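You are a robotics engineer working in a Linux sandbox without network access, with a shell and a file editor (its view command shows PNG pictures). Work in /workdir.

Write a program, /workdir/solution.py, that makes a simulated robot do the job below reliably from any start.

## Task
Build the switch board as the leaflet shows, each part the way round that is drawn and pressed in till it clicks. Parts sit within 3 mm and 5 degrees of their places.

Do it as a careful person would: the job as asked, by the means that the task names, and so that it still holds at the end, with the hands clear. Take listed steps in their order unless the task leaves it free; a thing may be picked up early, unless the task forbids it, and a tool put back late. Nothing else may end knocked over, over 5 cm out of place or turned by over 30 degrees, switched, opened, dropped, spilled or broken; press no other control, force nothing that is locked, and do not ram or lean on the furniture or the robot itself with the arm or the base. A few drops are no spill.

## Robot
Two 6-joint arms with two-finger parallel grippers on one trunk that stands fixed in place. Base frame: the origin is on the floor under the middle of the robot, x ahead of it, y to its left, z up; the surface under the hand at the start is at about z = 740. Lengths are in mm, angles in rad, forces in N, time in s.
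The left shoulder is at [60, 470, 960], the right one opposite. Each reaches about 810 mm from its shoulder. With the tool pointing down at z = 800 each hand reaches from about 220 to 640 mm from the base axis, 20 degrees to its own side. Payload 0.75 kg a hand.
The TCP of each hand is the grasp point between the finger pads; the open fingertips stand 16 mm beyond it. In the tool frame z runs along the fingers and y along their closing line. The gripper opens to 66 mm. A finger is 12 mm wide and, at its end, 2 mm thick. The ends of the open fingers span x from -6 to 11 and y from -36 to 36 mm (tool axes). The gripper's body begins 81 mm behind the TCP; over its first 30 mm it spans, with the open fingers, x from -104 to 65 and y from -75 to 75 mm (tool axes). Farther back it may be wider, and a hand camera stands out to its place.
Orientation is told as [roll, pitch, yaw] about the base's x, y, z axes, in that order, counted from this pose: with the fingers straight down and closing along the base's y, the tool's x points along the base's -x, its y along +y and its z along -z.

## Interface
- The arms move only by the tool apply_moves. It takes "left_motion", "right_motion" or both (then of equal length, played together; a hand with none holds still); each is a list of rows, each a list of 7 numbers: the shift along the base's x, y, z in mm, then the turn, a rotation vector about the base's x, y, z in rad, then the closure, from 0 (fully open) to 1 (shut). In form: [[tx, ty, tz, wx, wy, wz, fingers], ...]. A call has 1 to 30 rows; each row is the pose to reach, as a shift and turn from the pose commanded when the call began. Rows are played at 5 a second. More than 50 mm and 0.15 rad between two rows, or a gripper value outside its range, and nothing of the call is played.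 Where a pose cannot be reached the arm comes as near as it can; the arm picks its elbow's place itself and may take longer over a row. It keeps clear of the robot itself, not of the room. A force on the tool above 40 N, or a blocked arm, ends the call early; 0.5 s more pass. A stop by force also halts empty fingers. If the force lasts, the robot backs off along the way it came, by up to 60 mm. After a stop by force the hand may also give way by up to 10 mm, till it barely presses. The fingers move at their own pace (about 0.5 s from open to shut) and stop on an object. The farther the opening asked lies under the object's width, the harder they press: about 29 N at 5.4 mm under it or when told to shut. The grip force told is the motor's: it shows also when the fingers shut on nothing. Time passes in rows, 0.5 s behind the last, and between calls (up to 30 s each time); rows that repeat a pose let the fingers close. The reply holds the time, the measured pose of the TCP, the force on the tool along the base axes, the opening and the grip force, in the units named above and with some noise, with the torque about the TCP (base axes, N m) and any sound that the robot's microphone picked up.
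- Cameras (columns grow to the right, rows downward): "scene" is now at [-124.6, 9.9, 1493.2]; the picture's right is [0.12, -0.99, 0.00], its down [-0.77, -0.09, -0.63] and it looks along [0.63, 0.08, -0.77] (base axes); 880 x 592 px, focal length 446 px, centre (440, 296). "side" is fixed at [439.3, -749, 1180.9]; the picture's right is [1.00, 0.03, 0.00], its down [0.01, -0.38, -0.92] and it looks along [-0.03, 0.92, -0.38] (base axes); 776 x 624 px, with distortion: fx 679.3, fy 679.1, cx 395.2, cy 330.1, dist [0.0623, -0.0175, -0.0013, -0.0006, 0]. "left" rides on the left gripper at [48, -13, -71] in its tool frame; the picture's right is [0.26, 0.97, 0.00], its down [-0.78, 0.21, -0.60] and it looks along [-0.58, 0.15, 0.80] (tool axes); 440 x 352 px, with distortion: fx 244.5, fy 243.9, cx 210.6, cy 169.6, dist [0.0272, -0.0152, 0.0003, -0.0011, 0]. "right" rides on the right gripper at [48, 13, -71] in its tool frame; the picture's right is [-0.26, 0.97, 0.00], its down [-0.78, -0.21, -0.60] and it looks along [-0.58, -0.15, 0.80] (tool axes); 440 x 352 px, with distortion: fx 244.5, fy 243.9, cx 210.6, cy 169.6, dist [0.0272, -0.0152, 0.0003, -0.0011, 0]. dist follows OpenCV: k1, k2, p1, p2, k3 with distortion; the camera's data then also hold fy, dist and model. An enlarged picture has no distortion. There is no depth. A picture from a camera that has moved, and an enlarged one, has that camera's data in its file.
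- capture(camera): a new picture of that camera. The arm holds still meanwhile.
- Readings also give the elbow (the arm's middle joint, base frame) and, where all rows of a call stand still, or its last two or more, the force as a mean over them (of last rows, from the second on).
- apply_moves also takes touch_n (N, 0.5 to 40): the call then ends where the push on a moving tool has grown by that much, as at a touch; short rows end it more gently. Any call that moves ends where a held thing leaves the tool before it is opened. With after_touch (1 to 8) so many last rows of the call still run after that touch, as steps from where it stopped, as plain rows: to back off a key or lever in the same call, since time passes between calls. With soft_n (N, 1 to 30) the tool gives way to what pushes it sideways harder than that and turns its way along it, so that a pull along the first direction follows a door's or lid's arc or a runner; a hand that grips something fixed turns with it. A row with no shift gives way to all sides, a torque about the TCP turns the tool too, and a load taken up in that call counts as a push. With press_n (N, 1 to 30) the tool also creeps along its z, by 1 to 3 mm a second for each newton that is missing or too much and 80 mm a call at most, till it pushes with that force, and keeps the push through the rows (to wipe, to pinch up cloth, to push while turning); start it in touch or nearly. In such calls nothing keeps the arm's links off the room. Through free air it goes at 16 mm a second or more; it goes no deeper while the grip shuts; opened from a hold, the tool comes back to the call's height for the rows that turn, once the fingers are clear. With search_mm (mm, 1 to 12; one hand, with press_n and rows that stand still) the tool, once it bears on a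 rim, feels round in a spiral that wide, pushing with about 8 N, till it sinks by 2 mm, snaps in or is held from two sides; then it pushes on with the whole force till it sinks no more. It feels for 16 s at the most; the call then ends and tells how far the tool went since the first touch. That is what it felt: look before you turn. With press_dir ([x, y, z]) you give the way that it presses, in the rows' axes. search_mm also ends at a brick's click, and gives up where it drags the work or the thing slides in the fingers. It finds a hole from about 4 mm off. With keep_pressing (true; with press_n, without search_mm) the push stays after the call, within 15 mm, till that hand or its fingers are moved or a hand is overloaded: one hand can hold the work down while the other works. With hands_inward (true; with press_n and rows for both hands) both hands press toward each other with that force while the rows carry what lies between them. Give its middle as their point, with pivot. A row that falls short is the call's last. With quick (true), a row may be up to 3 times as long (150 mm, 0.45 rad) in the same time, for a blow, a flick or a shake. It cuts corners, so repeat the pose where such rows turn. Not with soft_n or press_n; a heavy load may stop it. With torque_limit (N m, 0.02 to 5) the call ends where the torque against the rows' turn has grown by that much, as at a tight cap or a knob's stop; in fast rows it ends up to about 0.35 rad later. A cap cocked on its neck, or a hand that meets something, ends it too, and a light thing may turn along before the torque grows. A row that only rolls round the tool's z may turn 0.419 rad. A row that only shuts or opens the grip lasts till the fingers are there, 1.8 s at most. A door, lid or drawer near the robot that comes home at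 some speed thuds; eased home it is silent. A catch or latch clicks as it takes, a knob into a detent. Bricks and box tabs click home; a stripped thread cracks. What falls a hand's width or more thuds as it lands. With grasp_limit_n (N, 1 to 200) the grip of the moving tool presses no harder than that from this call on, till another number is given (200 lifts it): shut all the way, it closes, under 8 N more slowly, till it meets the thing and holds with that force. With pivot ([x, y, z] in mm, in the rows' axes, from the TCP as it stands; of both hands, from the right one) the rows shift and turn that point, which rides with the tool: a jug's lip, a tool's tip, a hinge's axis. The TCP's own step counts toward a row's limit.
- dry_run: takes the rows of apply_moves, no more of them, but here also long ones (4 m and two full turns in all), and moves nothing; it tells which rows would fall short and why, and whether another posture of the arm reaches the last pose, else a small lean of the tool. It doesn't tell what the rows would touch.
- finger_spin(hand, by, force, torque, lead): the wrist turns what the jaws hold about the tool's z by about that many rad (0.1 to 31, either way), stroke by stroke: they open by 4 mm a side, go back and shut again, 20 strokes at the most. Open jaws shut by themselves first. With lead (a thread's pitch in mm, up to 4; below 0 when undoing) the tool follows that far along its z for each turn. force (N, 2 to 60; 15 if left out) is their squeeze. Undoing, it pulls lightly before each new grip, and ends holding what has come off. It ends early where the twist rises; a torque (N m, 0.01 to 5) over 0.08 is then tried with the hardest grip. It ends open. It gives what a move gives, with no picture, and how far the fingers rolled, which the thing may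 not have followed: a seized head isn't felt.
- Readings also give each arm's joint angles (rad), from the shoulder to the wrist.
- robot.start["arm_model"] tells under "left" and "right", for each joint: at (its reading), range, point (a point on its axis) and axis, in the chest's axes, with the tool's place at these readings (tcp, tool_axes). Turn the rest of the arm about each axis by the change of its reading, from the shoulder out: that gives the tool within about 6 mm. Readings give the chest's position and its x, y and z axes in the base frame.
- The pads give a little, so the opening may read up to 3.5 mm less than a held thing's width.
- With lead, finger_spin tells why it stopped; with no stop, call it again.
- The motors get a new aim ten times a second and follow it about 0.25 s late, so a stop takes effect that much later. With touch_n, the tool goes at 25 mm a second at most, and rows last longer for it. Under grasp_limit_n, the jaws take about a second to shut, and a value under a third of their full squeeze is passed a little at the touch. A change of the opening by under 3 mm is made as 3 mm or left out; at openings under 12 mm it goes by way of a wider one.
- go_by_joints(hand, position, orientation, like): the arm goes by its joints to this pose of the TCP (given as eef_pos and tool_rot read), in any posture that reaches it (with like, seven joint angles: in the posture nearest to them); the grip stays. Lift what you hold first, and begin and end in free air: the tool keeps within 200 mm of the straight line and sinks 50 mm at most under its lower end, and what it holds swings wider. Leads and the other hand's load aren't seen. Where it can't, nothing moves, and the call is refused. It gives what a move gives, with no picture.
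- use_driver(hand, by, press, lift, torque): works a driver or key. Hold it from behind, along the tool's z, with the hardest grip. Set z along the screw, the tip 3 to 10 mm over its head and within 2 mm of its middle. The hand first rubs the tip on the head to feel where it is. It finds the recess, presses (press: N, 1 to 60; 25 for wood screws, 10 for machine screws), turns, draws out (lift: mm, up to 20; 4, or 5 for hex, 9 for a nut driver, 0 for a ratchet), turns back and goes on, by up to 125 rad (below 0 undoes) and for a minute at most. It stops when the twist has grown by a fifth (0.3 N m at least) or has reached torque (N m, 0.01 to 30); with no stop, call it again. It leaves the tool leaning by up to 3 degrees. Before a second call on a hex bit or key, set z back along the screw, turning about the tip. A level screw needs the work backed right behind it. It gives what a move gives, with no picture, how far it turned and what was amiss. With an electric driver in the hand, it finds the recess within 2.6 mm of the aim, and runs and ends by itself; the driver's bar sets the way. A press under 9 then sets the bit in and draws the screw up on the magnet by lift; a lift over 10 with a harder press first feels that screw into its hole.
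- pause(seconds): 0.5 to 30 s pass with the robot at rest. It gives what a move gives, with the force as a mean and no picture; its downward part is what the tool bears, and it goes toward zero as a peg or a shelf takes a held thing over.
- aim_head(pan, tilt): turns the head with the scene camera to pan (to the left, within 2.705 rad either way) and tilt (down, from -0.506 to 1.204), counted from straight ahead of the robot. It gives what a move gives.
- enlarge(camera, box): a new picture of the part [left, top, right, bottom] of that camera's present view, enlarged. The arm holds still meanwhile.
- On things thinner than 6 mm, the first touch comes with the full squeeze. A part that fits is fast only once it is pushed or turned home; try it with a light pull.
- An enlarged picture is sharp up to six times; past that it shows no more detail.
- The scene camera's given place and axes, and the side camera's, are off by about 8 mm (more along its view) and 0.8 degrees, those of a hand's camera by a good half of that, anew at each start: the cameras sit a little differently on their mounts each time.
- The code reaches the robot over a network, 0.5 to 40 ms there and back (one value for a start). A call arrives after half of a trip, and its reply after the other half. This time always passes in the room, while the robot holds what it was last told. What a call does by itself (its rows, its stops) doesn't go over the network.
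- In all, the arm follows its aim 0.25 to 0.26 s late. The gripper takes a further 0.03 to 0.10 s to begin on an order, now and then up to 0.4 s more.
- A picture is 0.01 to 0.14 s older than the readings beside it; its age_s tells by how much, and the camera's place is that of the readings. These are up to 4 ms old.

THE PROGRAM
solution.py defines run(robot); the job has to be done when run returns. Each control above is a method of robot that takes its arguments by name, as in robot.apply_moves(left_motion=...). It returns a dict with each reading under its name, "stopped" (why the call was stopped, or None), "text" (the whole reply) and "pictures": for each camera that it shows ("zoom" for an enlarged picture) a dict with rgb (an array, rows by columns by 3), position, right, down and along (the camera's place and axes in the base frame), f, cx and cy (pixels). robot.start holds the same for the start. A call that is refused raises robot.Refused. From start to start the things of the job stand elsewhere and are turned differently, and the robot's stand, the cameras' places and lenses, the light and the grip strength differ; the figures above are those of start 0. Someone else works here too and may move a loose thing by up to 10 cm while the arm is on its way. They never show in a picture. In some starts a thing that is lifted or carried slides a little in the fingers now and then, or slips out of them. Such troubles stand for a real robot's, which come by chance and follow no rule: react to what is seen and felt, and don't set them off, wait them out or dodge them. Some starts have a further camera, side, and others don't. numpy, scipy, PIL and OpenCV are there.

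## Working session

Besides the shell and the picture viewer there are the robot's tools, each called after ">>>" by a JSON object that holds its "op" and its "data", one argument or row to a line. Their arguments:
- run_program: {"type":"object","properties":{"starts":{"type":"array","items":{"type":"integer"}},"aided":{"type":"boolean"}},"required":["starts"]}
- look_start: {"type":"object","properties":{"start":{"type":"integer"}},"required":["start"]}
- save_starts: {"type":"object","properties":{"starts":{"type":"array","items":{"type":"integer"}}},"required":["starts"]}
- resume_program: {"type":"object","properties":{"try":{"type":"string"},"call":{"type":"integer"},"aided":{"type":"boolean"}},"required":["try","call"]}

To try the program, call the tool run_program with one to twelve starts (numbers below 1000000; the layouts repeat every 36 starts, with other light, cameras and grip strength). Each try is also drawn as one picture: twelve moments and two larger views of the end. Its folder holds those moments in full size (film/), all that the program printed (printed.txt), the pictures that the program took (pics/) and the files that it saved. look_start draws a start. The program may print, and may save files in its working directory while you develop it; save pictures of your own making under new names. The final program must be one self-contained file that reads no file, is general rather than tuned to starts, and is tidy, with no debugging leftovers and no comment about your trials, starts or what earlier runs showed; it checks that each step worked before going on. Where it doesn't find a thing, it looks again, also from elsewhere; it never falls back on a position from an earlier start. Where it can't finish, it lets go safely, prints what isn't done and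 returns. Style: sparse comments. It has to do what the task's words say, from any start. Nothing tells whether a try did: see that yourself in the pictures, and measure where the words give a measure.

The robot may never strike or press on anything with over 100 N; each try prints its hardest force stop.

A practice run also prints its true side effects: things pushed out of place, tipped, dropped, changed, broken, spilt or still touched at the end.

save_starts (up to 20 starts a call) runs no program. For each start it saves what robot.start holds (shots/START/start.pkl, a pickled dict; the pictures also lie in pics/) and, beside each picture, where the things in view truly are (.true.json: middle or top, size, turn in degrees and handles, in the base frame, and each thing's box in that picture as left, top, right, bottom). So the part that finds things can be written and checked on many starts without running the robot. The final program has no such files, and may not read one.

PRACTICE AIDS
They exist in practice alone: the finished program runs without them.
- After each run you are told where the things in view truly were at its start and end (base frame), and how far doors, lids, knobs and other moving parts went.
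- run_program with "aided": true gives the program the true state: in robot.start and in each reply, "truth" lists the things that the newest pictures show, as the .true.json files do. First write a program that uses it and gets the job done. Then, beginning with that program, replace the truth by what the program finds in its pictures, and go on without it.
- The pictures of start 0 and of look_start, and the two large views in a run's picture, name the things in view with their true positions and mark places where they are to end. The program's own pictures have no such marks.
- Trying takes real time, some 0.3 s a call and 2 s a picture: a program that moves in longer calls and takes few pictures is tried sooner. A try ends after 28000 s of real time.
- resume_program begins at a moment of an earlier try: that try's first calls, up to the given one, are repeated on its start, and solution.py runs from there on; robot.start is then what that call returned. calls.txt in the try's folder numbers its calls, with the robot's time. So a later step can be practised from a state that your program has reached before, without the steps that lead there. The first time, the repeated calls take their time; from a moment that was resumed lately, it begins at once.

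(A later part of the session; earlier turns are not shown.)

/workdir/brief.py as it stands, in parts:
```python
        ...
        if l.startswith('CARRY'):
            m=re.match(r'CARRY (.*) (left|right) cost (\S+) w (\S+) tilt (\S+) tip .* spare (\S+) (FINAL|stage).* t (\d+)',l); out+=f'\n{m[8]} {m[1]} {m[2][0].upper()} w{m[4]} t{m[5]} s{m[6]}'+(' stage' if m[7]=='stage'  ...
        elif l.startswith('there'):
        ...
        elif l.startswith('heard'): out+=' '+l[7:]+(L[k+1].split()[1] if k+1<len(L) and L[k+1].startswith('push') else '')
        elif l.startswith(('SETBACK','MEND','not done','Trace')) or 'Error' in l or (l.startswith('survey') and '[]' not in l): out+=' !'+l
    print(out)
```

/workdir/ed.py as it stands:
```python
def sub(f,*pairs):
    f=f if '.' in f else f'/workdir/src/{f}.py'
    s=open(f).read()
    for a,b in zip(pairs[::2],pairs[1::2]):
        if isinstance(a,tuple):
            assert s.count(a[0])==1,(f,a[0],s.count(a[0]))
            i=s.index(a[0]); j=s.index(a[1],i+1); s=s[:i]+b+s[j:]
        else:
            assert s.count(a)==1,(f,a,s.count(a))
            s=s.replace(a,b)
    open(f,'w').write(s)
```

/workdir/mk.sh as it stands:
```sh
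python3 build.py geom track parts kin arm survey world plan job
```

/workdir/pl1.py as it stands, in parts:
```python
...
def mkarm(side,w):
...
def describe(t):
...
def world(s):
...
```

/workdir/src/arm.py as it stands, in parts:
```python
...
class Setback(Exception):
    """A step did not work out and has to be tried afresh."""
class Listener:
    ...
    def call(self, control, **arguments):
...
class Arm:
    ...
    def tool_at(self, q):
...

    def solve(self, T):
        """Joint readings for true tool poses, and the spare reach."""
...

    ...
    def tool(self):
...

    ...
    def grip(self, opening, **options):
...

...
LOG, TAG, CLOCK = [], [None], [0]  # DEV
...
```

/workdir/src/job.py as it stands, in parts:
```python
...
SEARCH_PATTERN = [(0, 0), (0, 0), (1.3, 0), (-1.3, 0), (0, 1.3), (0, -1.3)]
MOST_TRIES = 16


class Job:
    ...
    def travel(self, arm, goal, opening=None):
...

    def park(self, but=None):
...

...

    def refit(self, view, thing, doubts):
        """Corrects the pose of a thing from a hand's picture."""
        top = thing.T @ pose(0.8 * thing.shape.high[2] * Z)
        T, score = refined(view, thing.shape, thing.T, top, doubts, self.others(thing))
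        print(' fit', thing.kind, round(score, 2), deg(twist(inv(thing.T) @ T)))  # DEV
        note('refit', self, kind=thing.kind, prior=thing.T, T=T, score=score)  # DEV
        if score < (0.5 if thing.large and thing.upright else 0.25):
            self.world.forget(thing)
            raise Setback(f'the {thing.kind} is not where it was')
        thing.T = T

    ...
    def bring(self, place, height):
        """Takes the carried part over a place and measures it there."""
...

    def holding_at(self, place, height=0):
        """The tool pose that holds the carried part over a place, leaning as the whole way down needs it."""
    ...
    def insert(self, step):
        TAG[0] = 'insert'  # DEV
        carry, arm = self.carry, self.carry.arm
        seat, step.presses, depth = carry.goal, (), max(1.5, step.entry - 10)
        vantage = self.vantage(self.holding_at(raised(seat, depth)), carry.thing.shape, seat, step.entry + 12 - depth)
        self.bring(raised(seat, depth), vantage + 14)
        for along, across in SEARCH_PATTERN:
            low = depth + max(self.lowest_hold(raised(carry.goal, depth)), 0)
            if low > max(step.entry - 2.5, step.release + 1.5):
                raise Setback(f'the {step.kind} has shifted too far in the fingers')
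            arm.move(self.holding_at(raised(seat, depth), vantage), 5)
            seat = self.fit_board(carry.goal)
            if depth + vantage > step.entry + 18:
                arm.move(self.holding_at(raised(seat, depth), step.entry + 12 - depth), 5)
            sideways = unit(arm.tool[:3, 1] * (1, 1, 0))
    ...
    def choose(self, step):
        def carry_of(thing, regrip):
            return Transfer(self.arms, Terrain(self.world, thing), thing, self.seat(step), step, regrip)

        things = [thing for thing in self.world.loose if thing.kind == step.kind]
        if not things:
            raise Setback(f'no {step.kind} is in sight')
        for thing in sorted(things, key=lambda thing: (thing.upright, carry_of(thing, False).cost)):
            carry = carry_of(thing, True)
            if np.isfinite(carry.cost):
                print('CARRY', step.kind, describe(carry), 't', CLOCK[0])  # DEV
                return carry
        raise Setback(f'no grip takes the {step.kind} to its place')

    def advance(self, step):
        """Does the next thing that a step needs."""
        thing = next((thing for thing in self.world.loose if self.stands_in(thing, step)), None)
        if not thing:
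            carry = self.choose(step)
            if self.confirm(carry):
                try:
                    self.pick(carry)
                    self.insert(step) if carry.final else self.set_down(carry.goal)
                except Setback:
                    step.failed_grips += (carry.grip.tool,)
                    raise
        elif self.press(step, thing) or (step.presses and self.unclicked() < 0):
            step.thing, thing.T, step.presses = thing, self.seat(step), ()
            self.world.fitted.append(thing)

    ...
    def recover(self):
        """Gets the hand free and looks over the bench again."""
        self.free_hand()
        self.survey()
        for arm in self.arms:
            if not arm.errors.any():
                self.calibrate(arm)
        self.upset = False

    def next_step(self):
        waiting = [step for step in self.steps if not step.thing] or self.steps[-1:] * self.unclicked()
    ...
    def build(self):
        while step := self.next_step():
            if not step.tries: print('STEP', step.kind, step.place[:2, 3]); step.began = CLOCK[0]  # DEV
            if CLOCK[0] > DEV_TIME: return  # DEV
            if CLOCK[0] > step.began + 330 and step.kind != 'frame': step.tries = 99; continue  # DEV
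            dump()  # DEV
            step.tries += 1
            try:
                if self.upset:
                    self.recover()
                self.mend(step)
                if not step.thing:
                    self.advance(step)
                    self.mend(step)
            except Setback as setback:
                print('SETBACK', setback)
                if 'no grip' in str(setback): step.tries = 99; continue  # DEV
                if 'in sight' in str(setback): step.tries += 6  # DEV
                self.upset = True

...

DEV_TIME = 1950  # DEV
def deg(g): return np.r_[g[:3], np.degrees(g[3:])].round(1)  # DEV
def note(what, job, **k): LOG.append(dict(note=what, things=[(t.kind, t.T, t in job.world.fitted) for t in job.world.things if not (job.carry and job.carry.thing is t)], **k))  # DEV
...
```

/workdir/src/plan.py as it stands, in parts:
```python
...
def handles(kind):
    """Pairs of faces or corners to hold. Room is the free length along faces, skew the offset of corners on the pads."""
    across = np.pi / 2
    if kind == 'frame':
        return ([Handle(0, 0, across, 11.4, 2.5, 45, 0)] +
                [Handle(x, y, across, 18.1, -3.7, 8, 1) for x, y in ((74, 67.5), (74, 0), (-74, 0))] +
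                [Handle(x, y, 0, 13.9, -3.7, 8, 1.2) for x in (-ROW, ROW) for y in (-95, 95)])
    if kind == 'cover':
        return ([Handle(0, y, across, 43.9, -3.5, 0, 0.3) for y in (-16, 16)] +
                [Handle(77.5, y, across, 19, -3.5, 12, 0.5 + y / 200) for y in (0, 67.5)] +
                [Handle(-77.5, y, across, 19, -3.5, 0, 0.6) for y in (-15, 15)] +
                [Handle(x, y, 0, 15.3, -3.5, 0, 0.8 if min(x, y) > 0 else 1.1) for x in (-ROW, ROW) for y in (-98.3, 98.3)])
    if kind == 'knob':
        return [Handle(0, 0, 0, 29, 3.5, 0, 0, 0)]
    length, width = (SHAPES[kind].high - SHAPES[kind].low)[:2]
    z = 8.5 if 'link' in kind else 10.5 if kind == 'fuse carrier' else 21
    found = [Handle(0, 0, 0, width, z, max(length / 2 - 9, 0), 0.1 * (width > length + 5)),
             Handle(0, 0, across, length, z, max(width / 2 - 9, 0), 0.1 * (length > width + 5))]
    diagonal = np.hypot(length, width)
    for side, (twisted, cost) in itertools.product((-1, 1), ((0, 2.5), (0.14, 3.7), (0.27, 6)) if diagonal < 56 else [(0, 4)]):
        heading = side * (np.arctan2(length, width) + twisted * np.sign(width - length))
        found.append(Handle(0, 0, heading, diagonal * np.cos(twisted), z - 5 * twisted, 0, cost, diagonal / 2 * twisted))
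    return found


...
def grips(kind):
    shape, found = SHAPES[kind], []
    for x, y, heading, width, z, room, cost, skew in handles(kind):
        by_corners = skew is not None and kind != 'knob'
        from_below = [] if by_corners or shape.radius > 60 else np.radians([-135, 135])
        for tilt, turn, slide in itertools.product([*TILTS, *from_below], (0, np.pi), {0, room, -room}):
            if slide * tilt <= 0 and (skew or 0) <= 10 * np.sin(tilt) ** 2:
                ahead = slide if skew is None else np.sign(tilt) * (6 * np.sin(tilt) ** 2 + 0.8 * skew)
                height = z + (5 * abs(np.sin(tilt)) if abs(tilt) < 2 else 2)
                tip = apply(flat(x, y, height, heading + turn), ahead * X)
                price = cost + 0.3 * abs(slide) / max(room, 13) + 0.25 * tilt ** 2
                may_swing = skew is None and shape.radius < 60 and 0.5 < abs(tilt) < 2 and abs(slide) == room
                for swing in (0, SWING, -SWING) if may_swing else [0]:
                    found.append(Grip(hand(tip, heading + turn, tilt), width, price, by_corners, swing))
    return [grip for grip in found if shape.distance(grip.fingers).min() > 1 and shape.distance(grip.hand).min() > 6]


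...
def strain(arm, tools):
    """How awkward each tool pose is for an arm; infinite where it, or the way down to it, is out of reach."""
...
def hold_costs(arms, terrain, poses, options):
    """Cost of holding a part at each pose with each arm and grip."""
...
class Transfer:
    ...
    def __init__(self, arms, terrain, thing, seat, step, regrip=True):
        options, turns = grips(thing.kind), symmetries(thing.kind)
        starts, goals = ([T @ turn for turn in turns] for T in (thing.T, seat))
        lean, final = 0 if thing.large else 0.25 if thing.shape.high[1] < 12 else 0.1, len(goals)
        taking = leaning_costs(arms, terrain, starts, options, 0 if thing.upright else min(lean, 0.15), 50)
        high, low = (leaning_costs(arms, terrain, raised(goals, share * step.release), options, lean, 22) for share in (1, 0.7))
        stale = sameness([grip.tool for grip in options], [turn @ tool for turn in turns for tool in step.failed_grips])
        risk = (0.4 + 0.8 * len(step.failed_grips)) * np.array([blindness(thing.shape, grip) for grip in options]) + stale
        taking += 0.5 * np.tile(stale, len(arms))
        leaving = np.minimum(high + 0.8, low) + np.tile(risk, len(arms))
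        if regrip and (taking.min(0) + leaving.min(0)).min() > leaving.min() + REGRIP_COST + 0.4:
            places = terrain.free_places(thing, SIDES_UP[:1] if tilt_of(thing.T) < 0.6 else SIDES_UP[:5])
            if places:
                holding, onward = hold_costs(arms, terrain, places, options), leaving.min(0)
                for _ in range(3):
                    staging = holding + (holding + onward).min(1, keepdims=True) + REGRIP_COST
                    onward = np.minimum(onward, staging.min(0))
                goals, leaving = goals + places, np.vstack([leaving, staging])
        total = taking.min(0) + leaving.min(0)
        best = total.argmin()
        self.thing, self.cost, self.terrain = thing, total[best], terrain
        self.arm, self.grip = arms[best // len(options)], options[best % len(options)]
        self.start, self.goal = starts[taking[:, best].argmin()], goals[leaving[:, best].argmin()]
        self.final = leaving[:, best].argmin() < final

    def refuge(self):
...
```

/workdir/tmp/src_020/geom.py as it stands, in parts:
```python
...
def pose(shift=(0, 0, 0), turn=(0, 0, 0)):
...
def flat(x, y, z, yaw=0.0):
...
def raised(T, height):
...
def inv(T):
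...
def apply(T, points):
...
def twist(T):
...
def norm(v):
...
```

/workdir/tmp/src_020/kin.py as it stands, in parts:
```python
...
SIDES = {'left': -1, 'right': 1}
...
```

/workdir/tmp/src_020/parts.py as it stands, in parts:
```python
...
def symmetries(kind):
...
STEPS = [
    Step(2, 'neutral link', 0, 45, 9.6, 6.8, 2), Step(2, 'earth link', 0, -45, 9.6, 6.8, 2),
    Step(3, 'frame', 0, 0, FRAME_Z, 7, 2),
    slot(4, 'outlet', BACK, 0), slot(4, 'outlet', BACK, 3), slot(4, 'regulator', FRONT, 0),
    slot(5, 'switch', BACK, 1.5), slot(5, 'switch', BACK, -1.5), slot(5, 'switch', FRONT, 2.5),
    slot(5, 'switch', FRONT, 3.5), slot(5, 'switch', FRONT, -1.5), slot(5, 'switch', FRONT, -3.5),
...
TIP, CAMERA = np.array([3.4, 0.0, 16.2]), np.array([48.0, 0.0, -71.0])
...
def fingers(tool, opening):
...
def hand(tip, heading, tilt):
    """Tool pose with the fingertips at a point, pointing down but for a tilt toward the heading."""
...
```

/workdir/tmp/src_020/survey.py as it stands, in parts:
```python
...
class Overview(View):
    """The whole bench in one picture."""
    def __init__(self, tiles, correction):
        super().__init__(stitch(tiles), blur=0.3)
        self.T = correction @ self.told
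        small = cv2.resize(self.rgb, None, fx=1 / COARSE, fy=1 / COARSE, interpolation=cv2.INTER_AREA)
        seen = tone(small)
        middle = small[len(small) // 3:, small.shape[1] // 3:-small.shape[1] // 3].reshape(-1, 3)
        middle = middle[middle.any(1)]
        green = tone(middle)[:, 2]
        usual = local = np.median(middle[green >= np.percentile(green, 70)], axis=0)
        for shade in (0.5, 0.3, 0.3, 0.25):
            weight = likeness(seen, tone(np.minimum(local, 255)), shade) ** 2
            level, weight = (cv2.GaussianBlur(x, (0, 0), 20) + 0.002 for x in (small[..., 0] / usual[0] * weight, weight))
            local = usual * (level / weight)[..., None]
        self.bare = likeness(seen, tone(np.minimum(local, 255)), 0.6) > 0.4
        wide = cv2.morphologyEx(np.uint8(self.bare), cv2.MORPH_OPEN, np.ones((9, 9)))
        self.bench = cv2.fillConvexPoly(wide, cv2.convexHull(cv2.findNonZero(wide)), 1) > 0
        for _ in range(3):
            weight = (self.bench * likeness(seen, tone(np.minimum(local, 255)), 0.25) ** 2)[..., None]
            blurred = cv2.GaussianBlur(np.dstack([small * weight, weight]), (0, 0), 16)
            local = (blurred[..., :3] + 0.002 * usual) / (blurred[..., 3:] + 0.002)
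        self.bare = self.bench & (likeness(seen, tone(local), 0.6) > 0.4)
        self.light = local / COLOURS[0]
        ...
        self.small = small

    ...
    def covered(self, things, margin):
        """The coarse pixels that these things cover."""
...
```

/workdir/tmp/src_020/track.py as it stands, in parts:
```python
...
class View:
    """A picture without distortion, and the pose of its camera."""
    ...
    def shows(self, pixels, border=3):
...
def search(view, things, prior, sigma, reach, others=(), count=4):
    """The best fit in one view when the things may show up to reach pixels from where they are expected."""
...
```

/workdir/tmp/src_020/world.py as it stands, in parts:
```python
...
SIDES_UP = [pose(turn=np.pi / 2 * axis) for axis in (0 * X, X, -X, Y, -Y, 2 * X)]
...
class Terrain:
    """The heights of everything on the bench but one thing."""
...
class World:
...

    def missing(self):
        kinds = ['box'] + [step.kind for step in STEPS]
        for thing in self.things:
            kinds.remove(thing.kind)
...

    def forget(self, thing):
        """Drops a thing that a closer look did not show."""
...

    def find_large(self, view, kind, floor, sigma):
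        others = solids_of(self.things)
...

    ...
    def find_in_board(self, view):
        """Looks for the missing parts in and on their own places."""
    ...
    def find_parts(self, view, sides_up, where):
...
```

```bash
cd /workdir && export OMP_NUM_THREADS=1 OPENBLAS_NUM_THREADS=1 && cat > pl2.py <<'E'
from pl1 import *
s=int(sys.argv[1]); want=list(map(int,sys.argv[2:]))
w=world(s); arms=[mkarm(k,w) for k in SIDES]; box=w.things[0]
for i,st in enumerate(STEPS):
    seat=box.T@st.place; th=[t for t in w.loose if t.kind==st.kind][0]
    if i in want:
        opt=grips(st.kind); ter=Terrain(w,th); print('--',s,st.kind,st.place[:2,3]); best={}
        for turn in [0*X]+[0.07*apply(flat(0,0,0,-a),X) for a in np.linspace(0,np.pi,5)]+[a*X for a in (-.26,-.2,-.13,.13,.2,.26)]:
            goals=[raised(pose(seat[:3,3],turn)@pose(-seat[:3,3])@seat@t,st.release) for t in symmetries(st.kind)]
            C=hold_costs(arms,ter,goals,opt); c=C.min(0)
            for j in np.flatnonzero(np.isfinite(c)):
                g=opt[j%len(opt)]; a=arms[j//len(opt)]; key=(a.side[0],round(g.width),bool(g.swing),round(float(norm(turn)),2))
                v=(round(c[j]+22*norm(turn),1).item(),round(np.degrees(np.arccos(-g.tool[2,2]))*np.sign(-g.tool[2,0]+1e-9)),round(float(a.solve(goals[C[:,j].argmin()]@g.tool)[1])))
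                best[key]=min(best.get(key,v),v)
        print('; '.join(f'{k[0]} w{k[1]}{"~"*k[2]} lean{k[3]} t{v[1]} s{v[2]} c{v[0]}' for k,v in sorted(best.items(),key=lambda kv:kv[1])[:14]))
    th.T=seat; w.fitted.append(th)
E
python pl2.py 10 1 7 12 16 & python pl2.py 14 12 13 > tmp/p2.txt; wait; cat tmp/p2.txt
```

```text
-- 10 earth link [  0. -45.]
l w51 lean0.07 t-44 s10 c6.2; l w51 lean0.13 t-40 s10 c6.9; l w52 lean0.13 t-40 s6 c7.1; l w52 lean0.2 t-40 s12 c7.9; l w51 lean0.2 t-40 s16 c8.6; l w52 lean0.26 t-40 s18 c9.3
-- 10 switch [ 45.   -33.75]
l w22~ lean0.07 t-55 s4 c5.0; r w49 lean0.0 t62 s4 c5.1; l w22~ lean0.13 t-55 s10 c5.2; l w48 lean0.0 t55 s7 c5.5; l w49 lean0.07 t55 s9 c5.5; r w49 lean0.07 t-55 s6 c5.9; r w48 lean0.0 t-55 s3 c6.2; l w48 lean0.07 t55 s8 c6.8; l w22 lean0.2 t-55 s4 c7.2; r w48 lean0.07 t-55 s7 c7.2; r w22~ lean0.2 t55 s7 c7.2; r w22~ lean0.26 t55 s13 c7.8; l w49 lean0.13 t62 s4 c7.8; r w49 lean0.13 t-55 s4 c7.9
-- 10 fuse base [ 45.   -56.25]
r w49 lean0.0 t-55 s12 c3.2; r w22~ lean0.0 t-55 s5 c3.3; r w50 lean0.0 t62 s7 c3.5; r w22~ lean0.07 t-55 s12 c3.6; r w50 lean0.07 t62 s13 c4.2; r w49 lean0.07 t-55 s18 c4.4; r w22~ lean0.13 t-55 s18 c4.5; r w22 lean0.13 t-55 s5 c5.5; r w22 lean0.2 t-55 s12 c5.8; r w22~ lean0.2 t-55 s24 c5.8; r w48 lean0.07 t55 s18 c5.8; r w49 lean0.13 t62 s17 c5.8; r w50 lean0.13 t62 s6 c6.4; r w22 lean0.26 t-55 s18 c6.7
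-- 10 fuse carrier [ 45.   -56.25]
r w35 lean0.0 t62 s14 c3.1; r w14~ lean0.07 t-55 s8 c4.2; r w34 lean0.0 t-55 s17 c4.2; r w35 lean0.07 t-55 s16 c4.5; r w14~ lean0.13 t-55 s13 c4.8; r w34 lean0.07 t-55 s19 c5.7; r w35 lean0.13 t62 s14 c6.0; r w14~ lean0.2 t-55 s19 c6.1; r w14 lean0.2 t-55 s7 c6.6; r w34 lean0.13 t55 s19 c7.0; r w14 lean0.26 t-55 s12 c7.1; r w35 lean0.2 t55 s12 c7.6; r w34 lean0.2 t-48 s16 c8.5; r w35 lean0.26 t55 s11 c9.0
-- 14 fuse base [ 45.   -56.25]
l w22 lean0.0 t-55 s4 c2.8; l w49 lean0.0 t55 s17 c3.0; l w50 lean0.0 t55 s7 c3.5; l w22~ lean0.07 t-55 s11 c3.8; l w50 lean0.07 t55 s15 c4.1; l w49 lean0.07 t55 s19 c4.3; l w48 lean0.0 t55 s22 c4.7; l w48 lean0.07 t55 s17 c5.9; l w49 lean0.13 t62 s19 c6.0; l w50 lean0.13 t62 s9 c6.1; l w22~ lean0.13 t-55 s4 c6.3; l w48 lean0.13 t55 s13 c7.3; l w49 lean0.2 t62 s15 c7.4; l w50 lean0.2 t62 s5 c8.1
-- 14 neon [ 45.   -78.75]
l w22~ lean0.07 t-55 s9 c4.1; l w22~ lean0.13 t-55 s14 c4.7; l w49 lean0.0 t55 s5 c5.1; r w49 lean0.0 t62 s4 c5.1; l w48 lean0.0 t55 s9 c5.5; l w49 lean0.07 t55 s12 c5.8; r w49 lean0.07 t62 s8 c5.8; l w50 lean0.07 t55 s4 c6.0; l w22 lean0.2 t-55 s9 c6.3; l w48 lean0.07 t55 s11 c6.6; r w48 lean0.07 t-55 s6 c7.3; r w49 lean0.13 t62 s5 c7.5; r w22~ lean0.2 t-55 s5 c7.7; l w49 lean0.13 t62 s7 c7.8
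```

```bash
cd /workdir && export OMP_NUM_THREADS=1 OPENBLAS_NUM_THREADS=1 && cat > e1.py <<'E'
from ed import *
sub('plan',
"((0, 2.5), (0.14, 3.7), (0.27, 6)) if diagonal < 56 else [(0, 4)]):","((0, 2.5), (0.14, 3.7), (0.27, 6)) if 'link' in kind else [(0, 4)]):",
"if slide * tilt <= 0 and (skew or 0) <= 10 * np.sin(tilt) ** 2:","if slide * tilt <= 0 and not (by_corners and (tilt > 1 or skew > 10 * np.sin(tilt) ** 2)):",
"        self.final = leaving[:, best].argmin() < final\n","        self.final, self.in_reach = leaving[:, best].argmin() < final, np.isfinite(taking).any()\n")
sub('world',
"    def find_large(self",'''    def search(self, tiles, correction, in_the_way):
        """Looks for the missing parts in the pictures of a hand's camera."""
        view = Overview(tiles, correction)
        self.find_in_board(view)
        self.find_parts(view, SIDES_UP, ~view.covered(in_the_way, 3))

    def find_large(self''')
sub('survey',
("        middle = small[len(small) // 3:","        green = tone"),
"""        middle = small[len(small) // 3:, small.shape[1] // 4:-small.shape[1] // 4].reshape(-1, 3)
        middle = middle[middle.any(1)]
""",
"        self.bench = cv2.fillConvexPoly(wide,","""        if not wide.any():
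            raise Setback('the bench is not in sight')
        self.bench = cv2.fillConvexPoly(wide,""")
sub('job',
"    def refit(self",'''    def look_around(self, kind):
        """Looks down on the bench with the hands' cameras, from one place after another, till a missing part shows."""
        TAG[0] = 'around'  # DEV
        for arm, (x, y) in itertools.product(self.arms, LOOKOUTS):
            tool = hand((x, -y * SIDES[arm.side], 980), np.pi - 0.25 * SIDES[arm.side], -0.63)
            if np.isfinite(strain(arm, tool)) and not self.world.spare(kind):
                self.park(arm)
                self.travel(arm, tool, 66)
                boxes = [np.r_[corner, np.add(corner, 0.56)] * np.tile(arm.camera.size, 2) for corner in itertools.product((0, 0.43), repeat=2)]
                tiles = [self.robot.call('enlarge', camera=arm.side, box=box.tolist())['pictures']['zoom'] for box in boxes]
                LOG.extend(dict(pic=1, tag='tile') for _ in tiles)  # DEV
                self.world.search(tiles, arm.tool @ arm.mount @ inv(View(tiles[0]).told), fingers(arm.tool, arm.opening))
                note('around', self, tool=arm.tool, mount=arm.mount)  # DEV
                print('around', arm.side, x, y, 'missing', self.world.missing())  # DEV

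    def refit(self''',
"MOST_TRIES = 16\n","LOOKOUTS = [(380, 420), (300, 200), (460, 180), (580, 220), (560, 420)]\nMOST_TRIES = 24\n",
("        things = [thing for thing in self.world.loose if thing.kind == step.kind]","    def advance"),
"""        self.look_around(step.kind)
        if not self.world.spare(step.kind):
            self.world.mirages.clear()
            raise Setback(f'no {step.kind} is in sight')
        for thing in sorted(self.world.spare(step.kind), key=lambda thing: (thing.upright, carry_of(thing, False).cost)):
            carry = carry_of(thing, True)
            if np.isfinite(carry.cost):
                print('CARRY', step.kind, describe(carry), 't', CLOCK[0])  # DEV
                if not thing.upright: print(' lies', deg(twist(thing.T)))  # DEV
                return carry
            print(' no way', deg(twist(thing.T)), carry.in_reach)  # DEV
            if not carry.in_reach:
                self.world.forget(thing)
        raise Setback(f'no grip takes the {step.kind} to its place')

""",
"""        self.bring(raised(seat, depth), vantage + 14)
""","""        dev_drop(self, step)  # DEV
        self.bring(raised(seat, depth), vantage + 14)
""",
"""            if CLOCK[0] > step.began + 330 and step.kind != 'frame': step.tries = 99; continue  # DEV
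""","""            if CLOCK[0] > step.began + 500 and step.kind != 'frame': step.tries = 99; continue  # DEV
""",
"""                if 'no grip' in str(setback): step.tries = 99; continue  # DEV
                if 'in sight' in str(setback): step.tries += 6  # DEV
""","""                if 'in sight' in str(setback) or 'no grip' in str(setback): step.tries += 10  # DEV
""",
"""        self.upset = False
""","""        self.upset = False
        dev_steps(self)  # DEV
""",
"DEV_TIME = 1950  # DEV\n","""DEV_TIME = 1350  # DEV
def dev_hard(job): return job.world.things[0].T[0, 3] > 583  # DEV
def dev_steps(job):  # DEV
    if len(job.steps) == 19: job.steps = [job.steps[k] for k in ((0, 1, 2, 3, 7, 12, 13, 16) if dev_hard(job) else (0, 2, 5, 8, 12, 16, 17, 18))]  # DEV
    if job.steps[1].kind == 'frame' and not job.steps[0].failed_grips: job.world.things = [t for t in job.world.things if t.kind != 'neutral link']  # DEV
def dev_drop(job, step):  # DEV
    if dev_hard(job) or hasattr(step, 'dropped') or step.kind == 'frame': return  # DEV
    step.dropped, arm = 1, job.carry.arm  # DEV
    goal = job.holding_at(job.carry.goal, 40); q = arm.solve(goal)[0]; share = np.random.default_rng(int(CLOCK[0] * 10)).uniform(0.1, 1)  # DEV
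    T = arm.tool_at(arm.q + share * (q - arm.q)); job.travel(arm, raised(T, 850 - apply(T, TIP)[2])); print('DROP', round(share, 2), apply(arm.tool, TIP))  # DEV
    arm.grip(job.carry.grip.opening); arm.grip(job.carry.grip.opening); arm.grip(0); raise Setback('dropped')  # DEV
""")
sub('world',"    def missing(self):",'''    def spare(self, kind):
        return [thing for thing in self.loose if thing.kind == kind]

    def missing(self):''')
sub('brief.py',"tip .* spare","tip (\\\\S+) .* spare".replace('\\\\','\\'),"""{m[8]} {m[1]} {m[2][0].upper()} w{m[4]} t{m[5]} s{m[6]}'+(' stage' if m[7]""","""{m[9]} {m[1]} {m[2][0].upper()} w{m[4]}{"~"*(m[6]!="0")} t{m[5]} s{m[7]}'+(' stage' if m[8]""",
"('SETBACK','MEND',","('SETBACK','STOP','DROP','lies','no way','around','MEND',","out+=' !'+l","out+=' !'+l[:75]")
E
python e1.py && sh mk.sh && (timeout 400 python fake.py 10 s > tmp/f10.txt 2>&1 & timeout 400 python fake.py 22 s > tmp/f22.txt 2>&1; wait); grep -E "SETBACK|HIT|rror|not done|MB|CARRY|around|DROP|lies|no way" tmp/f10.txt tmp/f22.txt | cut -c9-150 | uniq | head -70
```

```text
txt:CARRY neutral link right cost 5.52 w 14 tilt 0 tip 0 [0. 0. 8.] spare 156,105 stage [300. -40.] t 45.5
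txt:CARRY neutral link left cost 4.51 w 14 tilt 30 tip -0.09 [ -0. -16.  11.] spare 80,6 FINAL t 74.7
txt: no way [ 436.3 -111.7  741.     1.    -0.1  168.9] True
txt:SETBACK no grip takes the earth link to its place
txt: no way [ 435.8 -111.6  741.1    2.8   -0.5  168.9] True
txt:SETBACK no grip takes the earth link to its place
txt: no way [ 435.8 -111.5  741.1    3.    -0.6  168.9] True
txt:SETBACK no grip takes the earth link to its place
txt:CARRY frame left cost 2.23 w 11 tilt 0 tip 0 [0. 0. 2.] spare 81,133 stage [524. 482.] t 142.0
txt:CARRY frame left cost 1.22 w 18 tilt -40 tip 0 [-74.   0.  -0.] spare 106,41 FINAL t 166.7
txt:CARRY outlet left cost 5.29 w 63 tilt 48 tip 0 [ 2. -2. 25.] spare 47,15 FINAL t 208.3
txt:CARRY switch right cost 4.65 w 22 tilt 55 tip -0.09 [-13.   0.  25.] spare 309,2 FINAL t 264.4
txt: lies [ 403.7 -365.5  744.    -1.     0.4   59.4]
txt:CARRY fuse base right cost 3.50 w 22 tilt 55 tip -0.09 [-13.   0.  25.] spare 203,18 FINAL t 328.9
txt:CARRY neon left cost 2.02 w 22 tilt 0 tip 0 [ 0.  0. 21.] spare 168,96 stage [350.  60.] t 385.9
txt: lies [406.8 213.4 744.3  -0.1  -1.1  98.3]
txt:CARRY neon right cost 1.01 w 22 tilt 55 tip 0 [13. -0. 25.] spare 71,21 FINAL t 417.7
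txt:CARRY fuse carrier left cost 3.56 w 14 tilt 0 tip 0 [ 0.  0. 10.] spare 204,127 stage [290.  60.] t 477.1
txt: lies [368.3 225.5 744.    0.1  -0.8  92.7]
txt:CARRY fuse carrier right cost 2.54 w 14 tilt 55 tip -0.09 [-7.  0. 15.] spare 86,17 FINAL t 508.1
txt:MB 321 cpu 122 t 575.2
txt:not done: ['earth link'] 0
txt:around left 380 420 missing ['neutral link']
txt:around left 300 200 missing []
txt:CARRY neutral link left cost 5.55 w 50 tilt 135 tip 0 [ 0.  0. 10.] spare 62,228 stage [298. 240.] t 63.3
txt: lies [ 537.2   63.   780.1  -10.  -157.8    8.2]
txt:SETBACK the neutral link is not where it was
txt:around left 380 420 missing ['neutral link']
txt:around left 300 200 missing []
txt:CARRY neutral link right cost 4.50 w 14 tilt -135 tip 0 [ 0.  0. 10.] spare 23,227 stage [276. -35.] t 88.7
txt: lies [ 523.    56.4  786.9 -177.1   -1.   -22.4]
txt:SETBACK the neutral link is not where it was
txt:around left 380 420 missing ['neutral link']
txt:around left 300 200 missing []
txt:CARRY neutral link right cost 4.56 w 14 tilt -135 tip 0 [ 0.  0. 10.] spare 22,227 stage [274. -35.] t 118.3
txt: lies [ 522.8   56.4  787.2 -176.7   -1.3  -22.4]
txt:SETBACK the neutral link is not where it was
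txt:around left 380 420 missing ['neutral link']
txt:around left 300 200 missing []
txt:CARRY neutral link left cost 2.35 w 50 tilt 30 tip 0 [ 0.  0. 11.] spare 162,15 FINAL t 146.9
txt: lies [372.  152.7 736.2 -17.7  16.5  69.3]
txt:SETBACK the fingers missed the neutral link
txt:CARRY neutral link right cost 2.16 w 14 tilt 15 tip 0 [ 0.  0. 10.] spare 325,31 stage [282. 108.] t 172.9
txt: lies [ 297.1 -380.6  746.3    0.2    1.1    7. ]
txt:CARRY neutral link left cost 0.95 w 14 tilt 40 tip 0 [ 0.  0. 12.] spare 76,15 FINAL t 205.3
txt:DROP 0.46 [351.   52.4 850. ]
txt:!!! HIT neutral link -5.2 insert
txt:SETBACK dropped
txt:!!! HIT neutral link -5.2 insert
txt:CARRY neutral link left cost 2.48 w 14 tilt 40 tip 0 [ 0.  0. 12.] spare 58,14 FINAL t 244.1
txt: lies [338.3  53.9 844.4 -34.5  44.  -89. ]
txt:CARRY frame left cost 1.72 w 11 tilt 0 tip 0 [0. 0. 2.] spare 52,50 stage [610. 458.] t 297.4
txt:CARRY frame left cost 0.68 w 11 tilt -44 tip 0 [ 0. 45.  6.] spare 74,30 FINAL t 329.5
txt:CARRY regulator left cost 0.28 w 44 tilt 40 tip 0 [ 0.  0. 24.] spare 195,34 FINAL t 382.1
txt: lies [423.5 366.4 744.5  -0.8  -0.9 165.4]
txt:DROP 0.66 [530.8 141.5 850. ]
txt:!!! HIT regulator -5.3 insert
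txt:SETBACK dropped
txt:!!! HIT regulator -5.3 insert
txt:CARRY regulator left cost 0.40 w 44 tilt 40 tip 0 [ 0.  0. 24.] spare 140,28 FINAL t 411.7
txt: lies [529.5 143.7 827.   -2.2  -7.4 174.4]
txt:CARRY switch left cost 0.22 w 44 tilt 30 tip 0 [ 0.  0. 24.] spare 159,51 FINAL t 460.3
txt: lies [381.5 206.5 747.5  -0.3  -0.9 146.2]
txt:DROP 0.72 [454.7  85.6 850. ]
txt:!!! HIT switch -4.6 insert
txt:SETBACK dropped
txt:!!! HIT switch -4.6 insert
txt:CARRY switch left cost 0.79 w 44 tilt -48 tip 0 [ 0.  0. 25.] spare 147,75 FINAL t 488.8
txt: lies [ 444.6   90.3  829.   -20.3   22.1 -137.7]
txt:CARRY fuse base right cost 0.74 w 22 tilt 40 tip 0 [ 0.  0. 24.] spare 143,28 FINAL t 536.3
```

```bash
cd /workdir && ls && wc -l src/*.py solution.py
```

```text
an1.py
an10.py
an11.py
an12.py
an13.py
an14.py
an15.py
an16.py
an17.py
an18.py
an19.py
an2.py
an20.py
an21.py
an22.py
an23.py
an24.py
an25.py
an26.py
an27.py
an28.py
an29.py
an3.py
an30.py
an31.py
an32.py
an33.py
an34.py
an35.py
an4.py
an40.py
an41.py
an42.py
an43.py
an44.py
an5.py
an6.py
an7.py
an8.py
an9.py
brief.py
build.py
bundle.py
e1.py
ed.py
fake.py
ins.py
lv.py
meas1.py
meas2.py
meas3.py
meas4.py
mem1.py
mk.sh
mkworld.py
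pics
pl1.py
pl2.py
prs.py
runs
seg.sh
shots
solution.py
src
start0
sv1.py
sv2.py
sv3.py
sv4.py
tmp
util.py
v1.py
   290 src/arm.py
   184 src/arm_old.py
    70 src/geom.py
   459 src/job.py
    56 src/kin.py
   183 src/parts.py
   195 src/plan.py
   198 src/survey.py
   266 src/track.py
    36 src/w0.py
   201 src/world.py
    39 src/x1.py
    40 src/x2.py
    54 src/x3.py
    62 src/x4.py
    30 src/x5.py
    18 src/x6.py
    30 src/x7.py
    61 src/x8.py
    16 src/x9.py
  1910 solution.py
  4398 total
```

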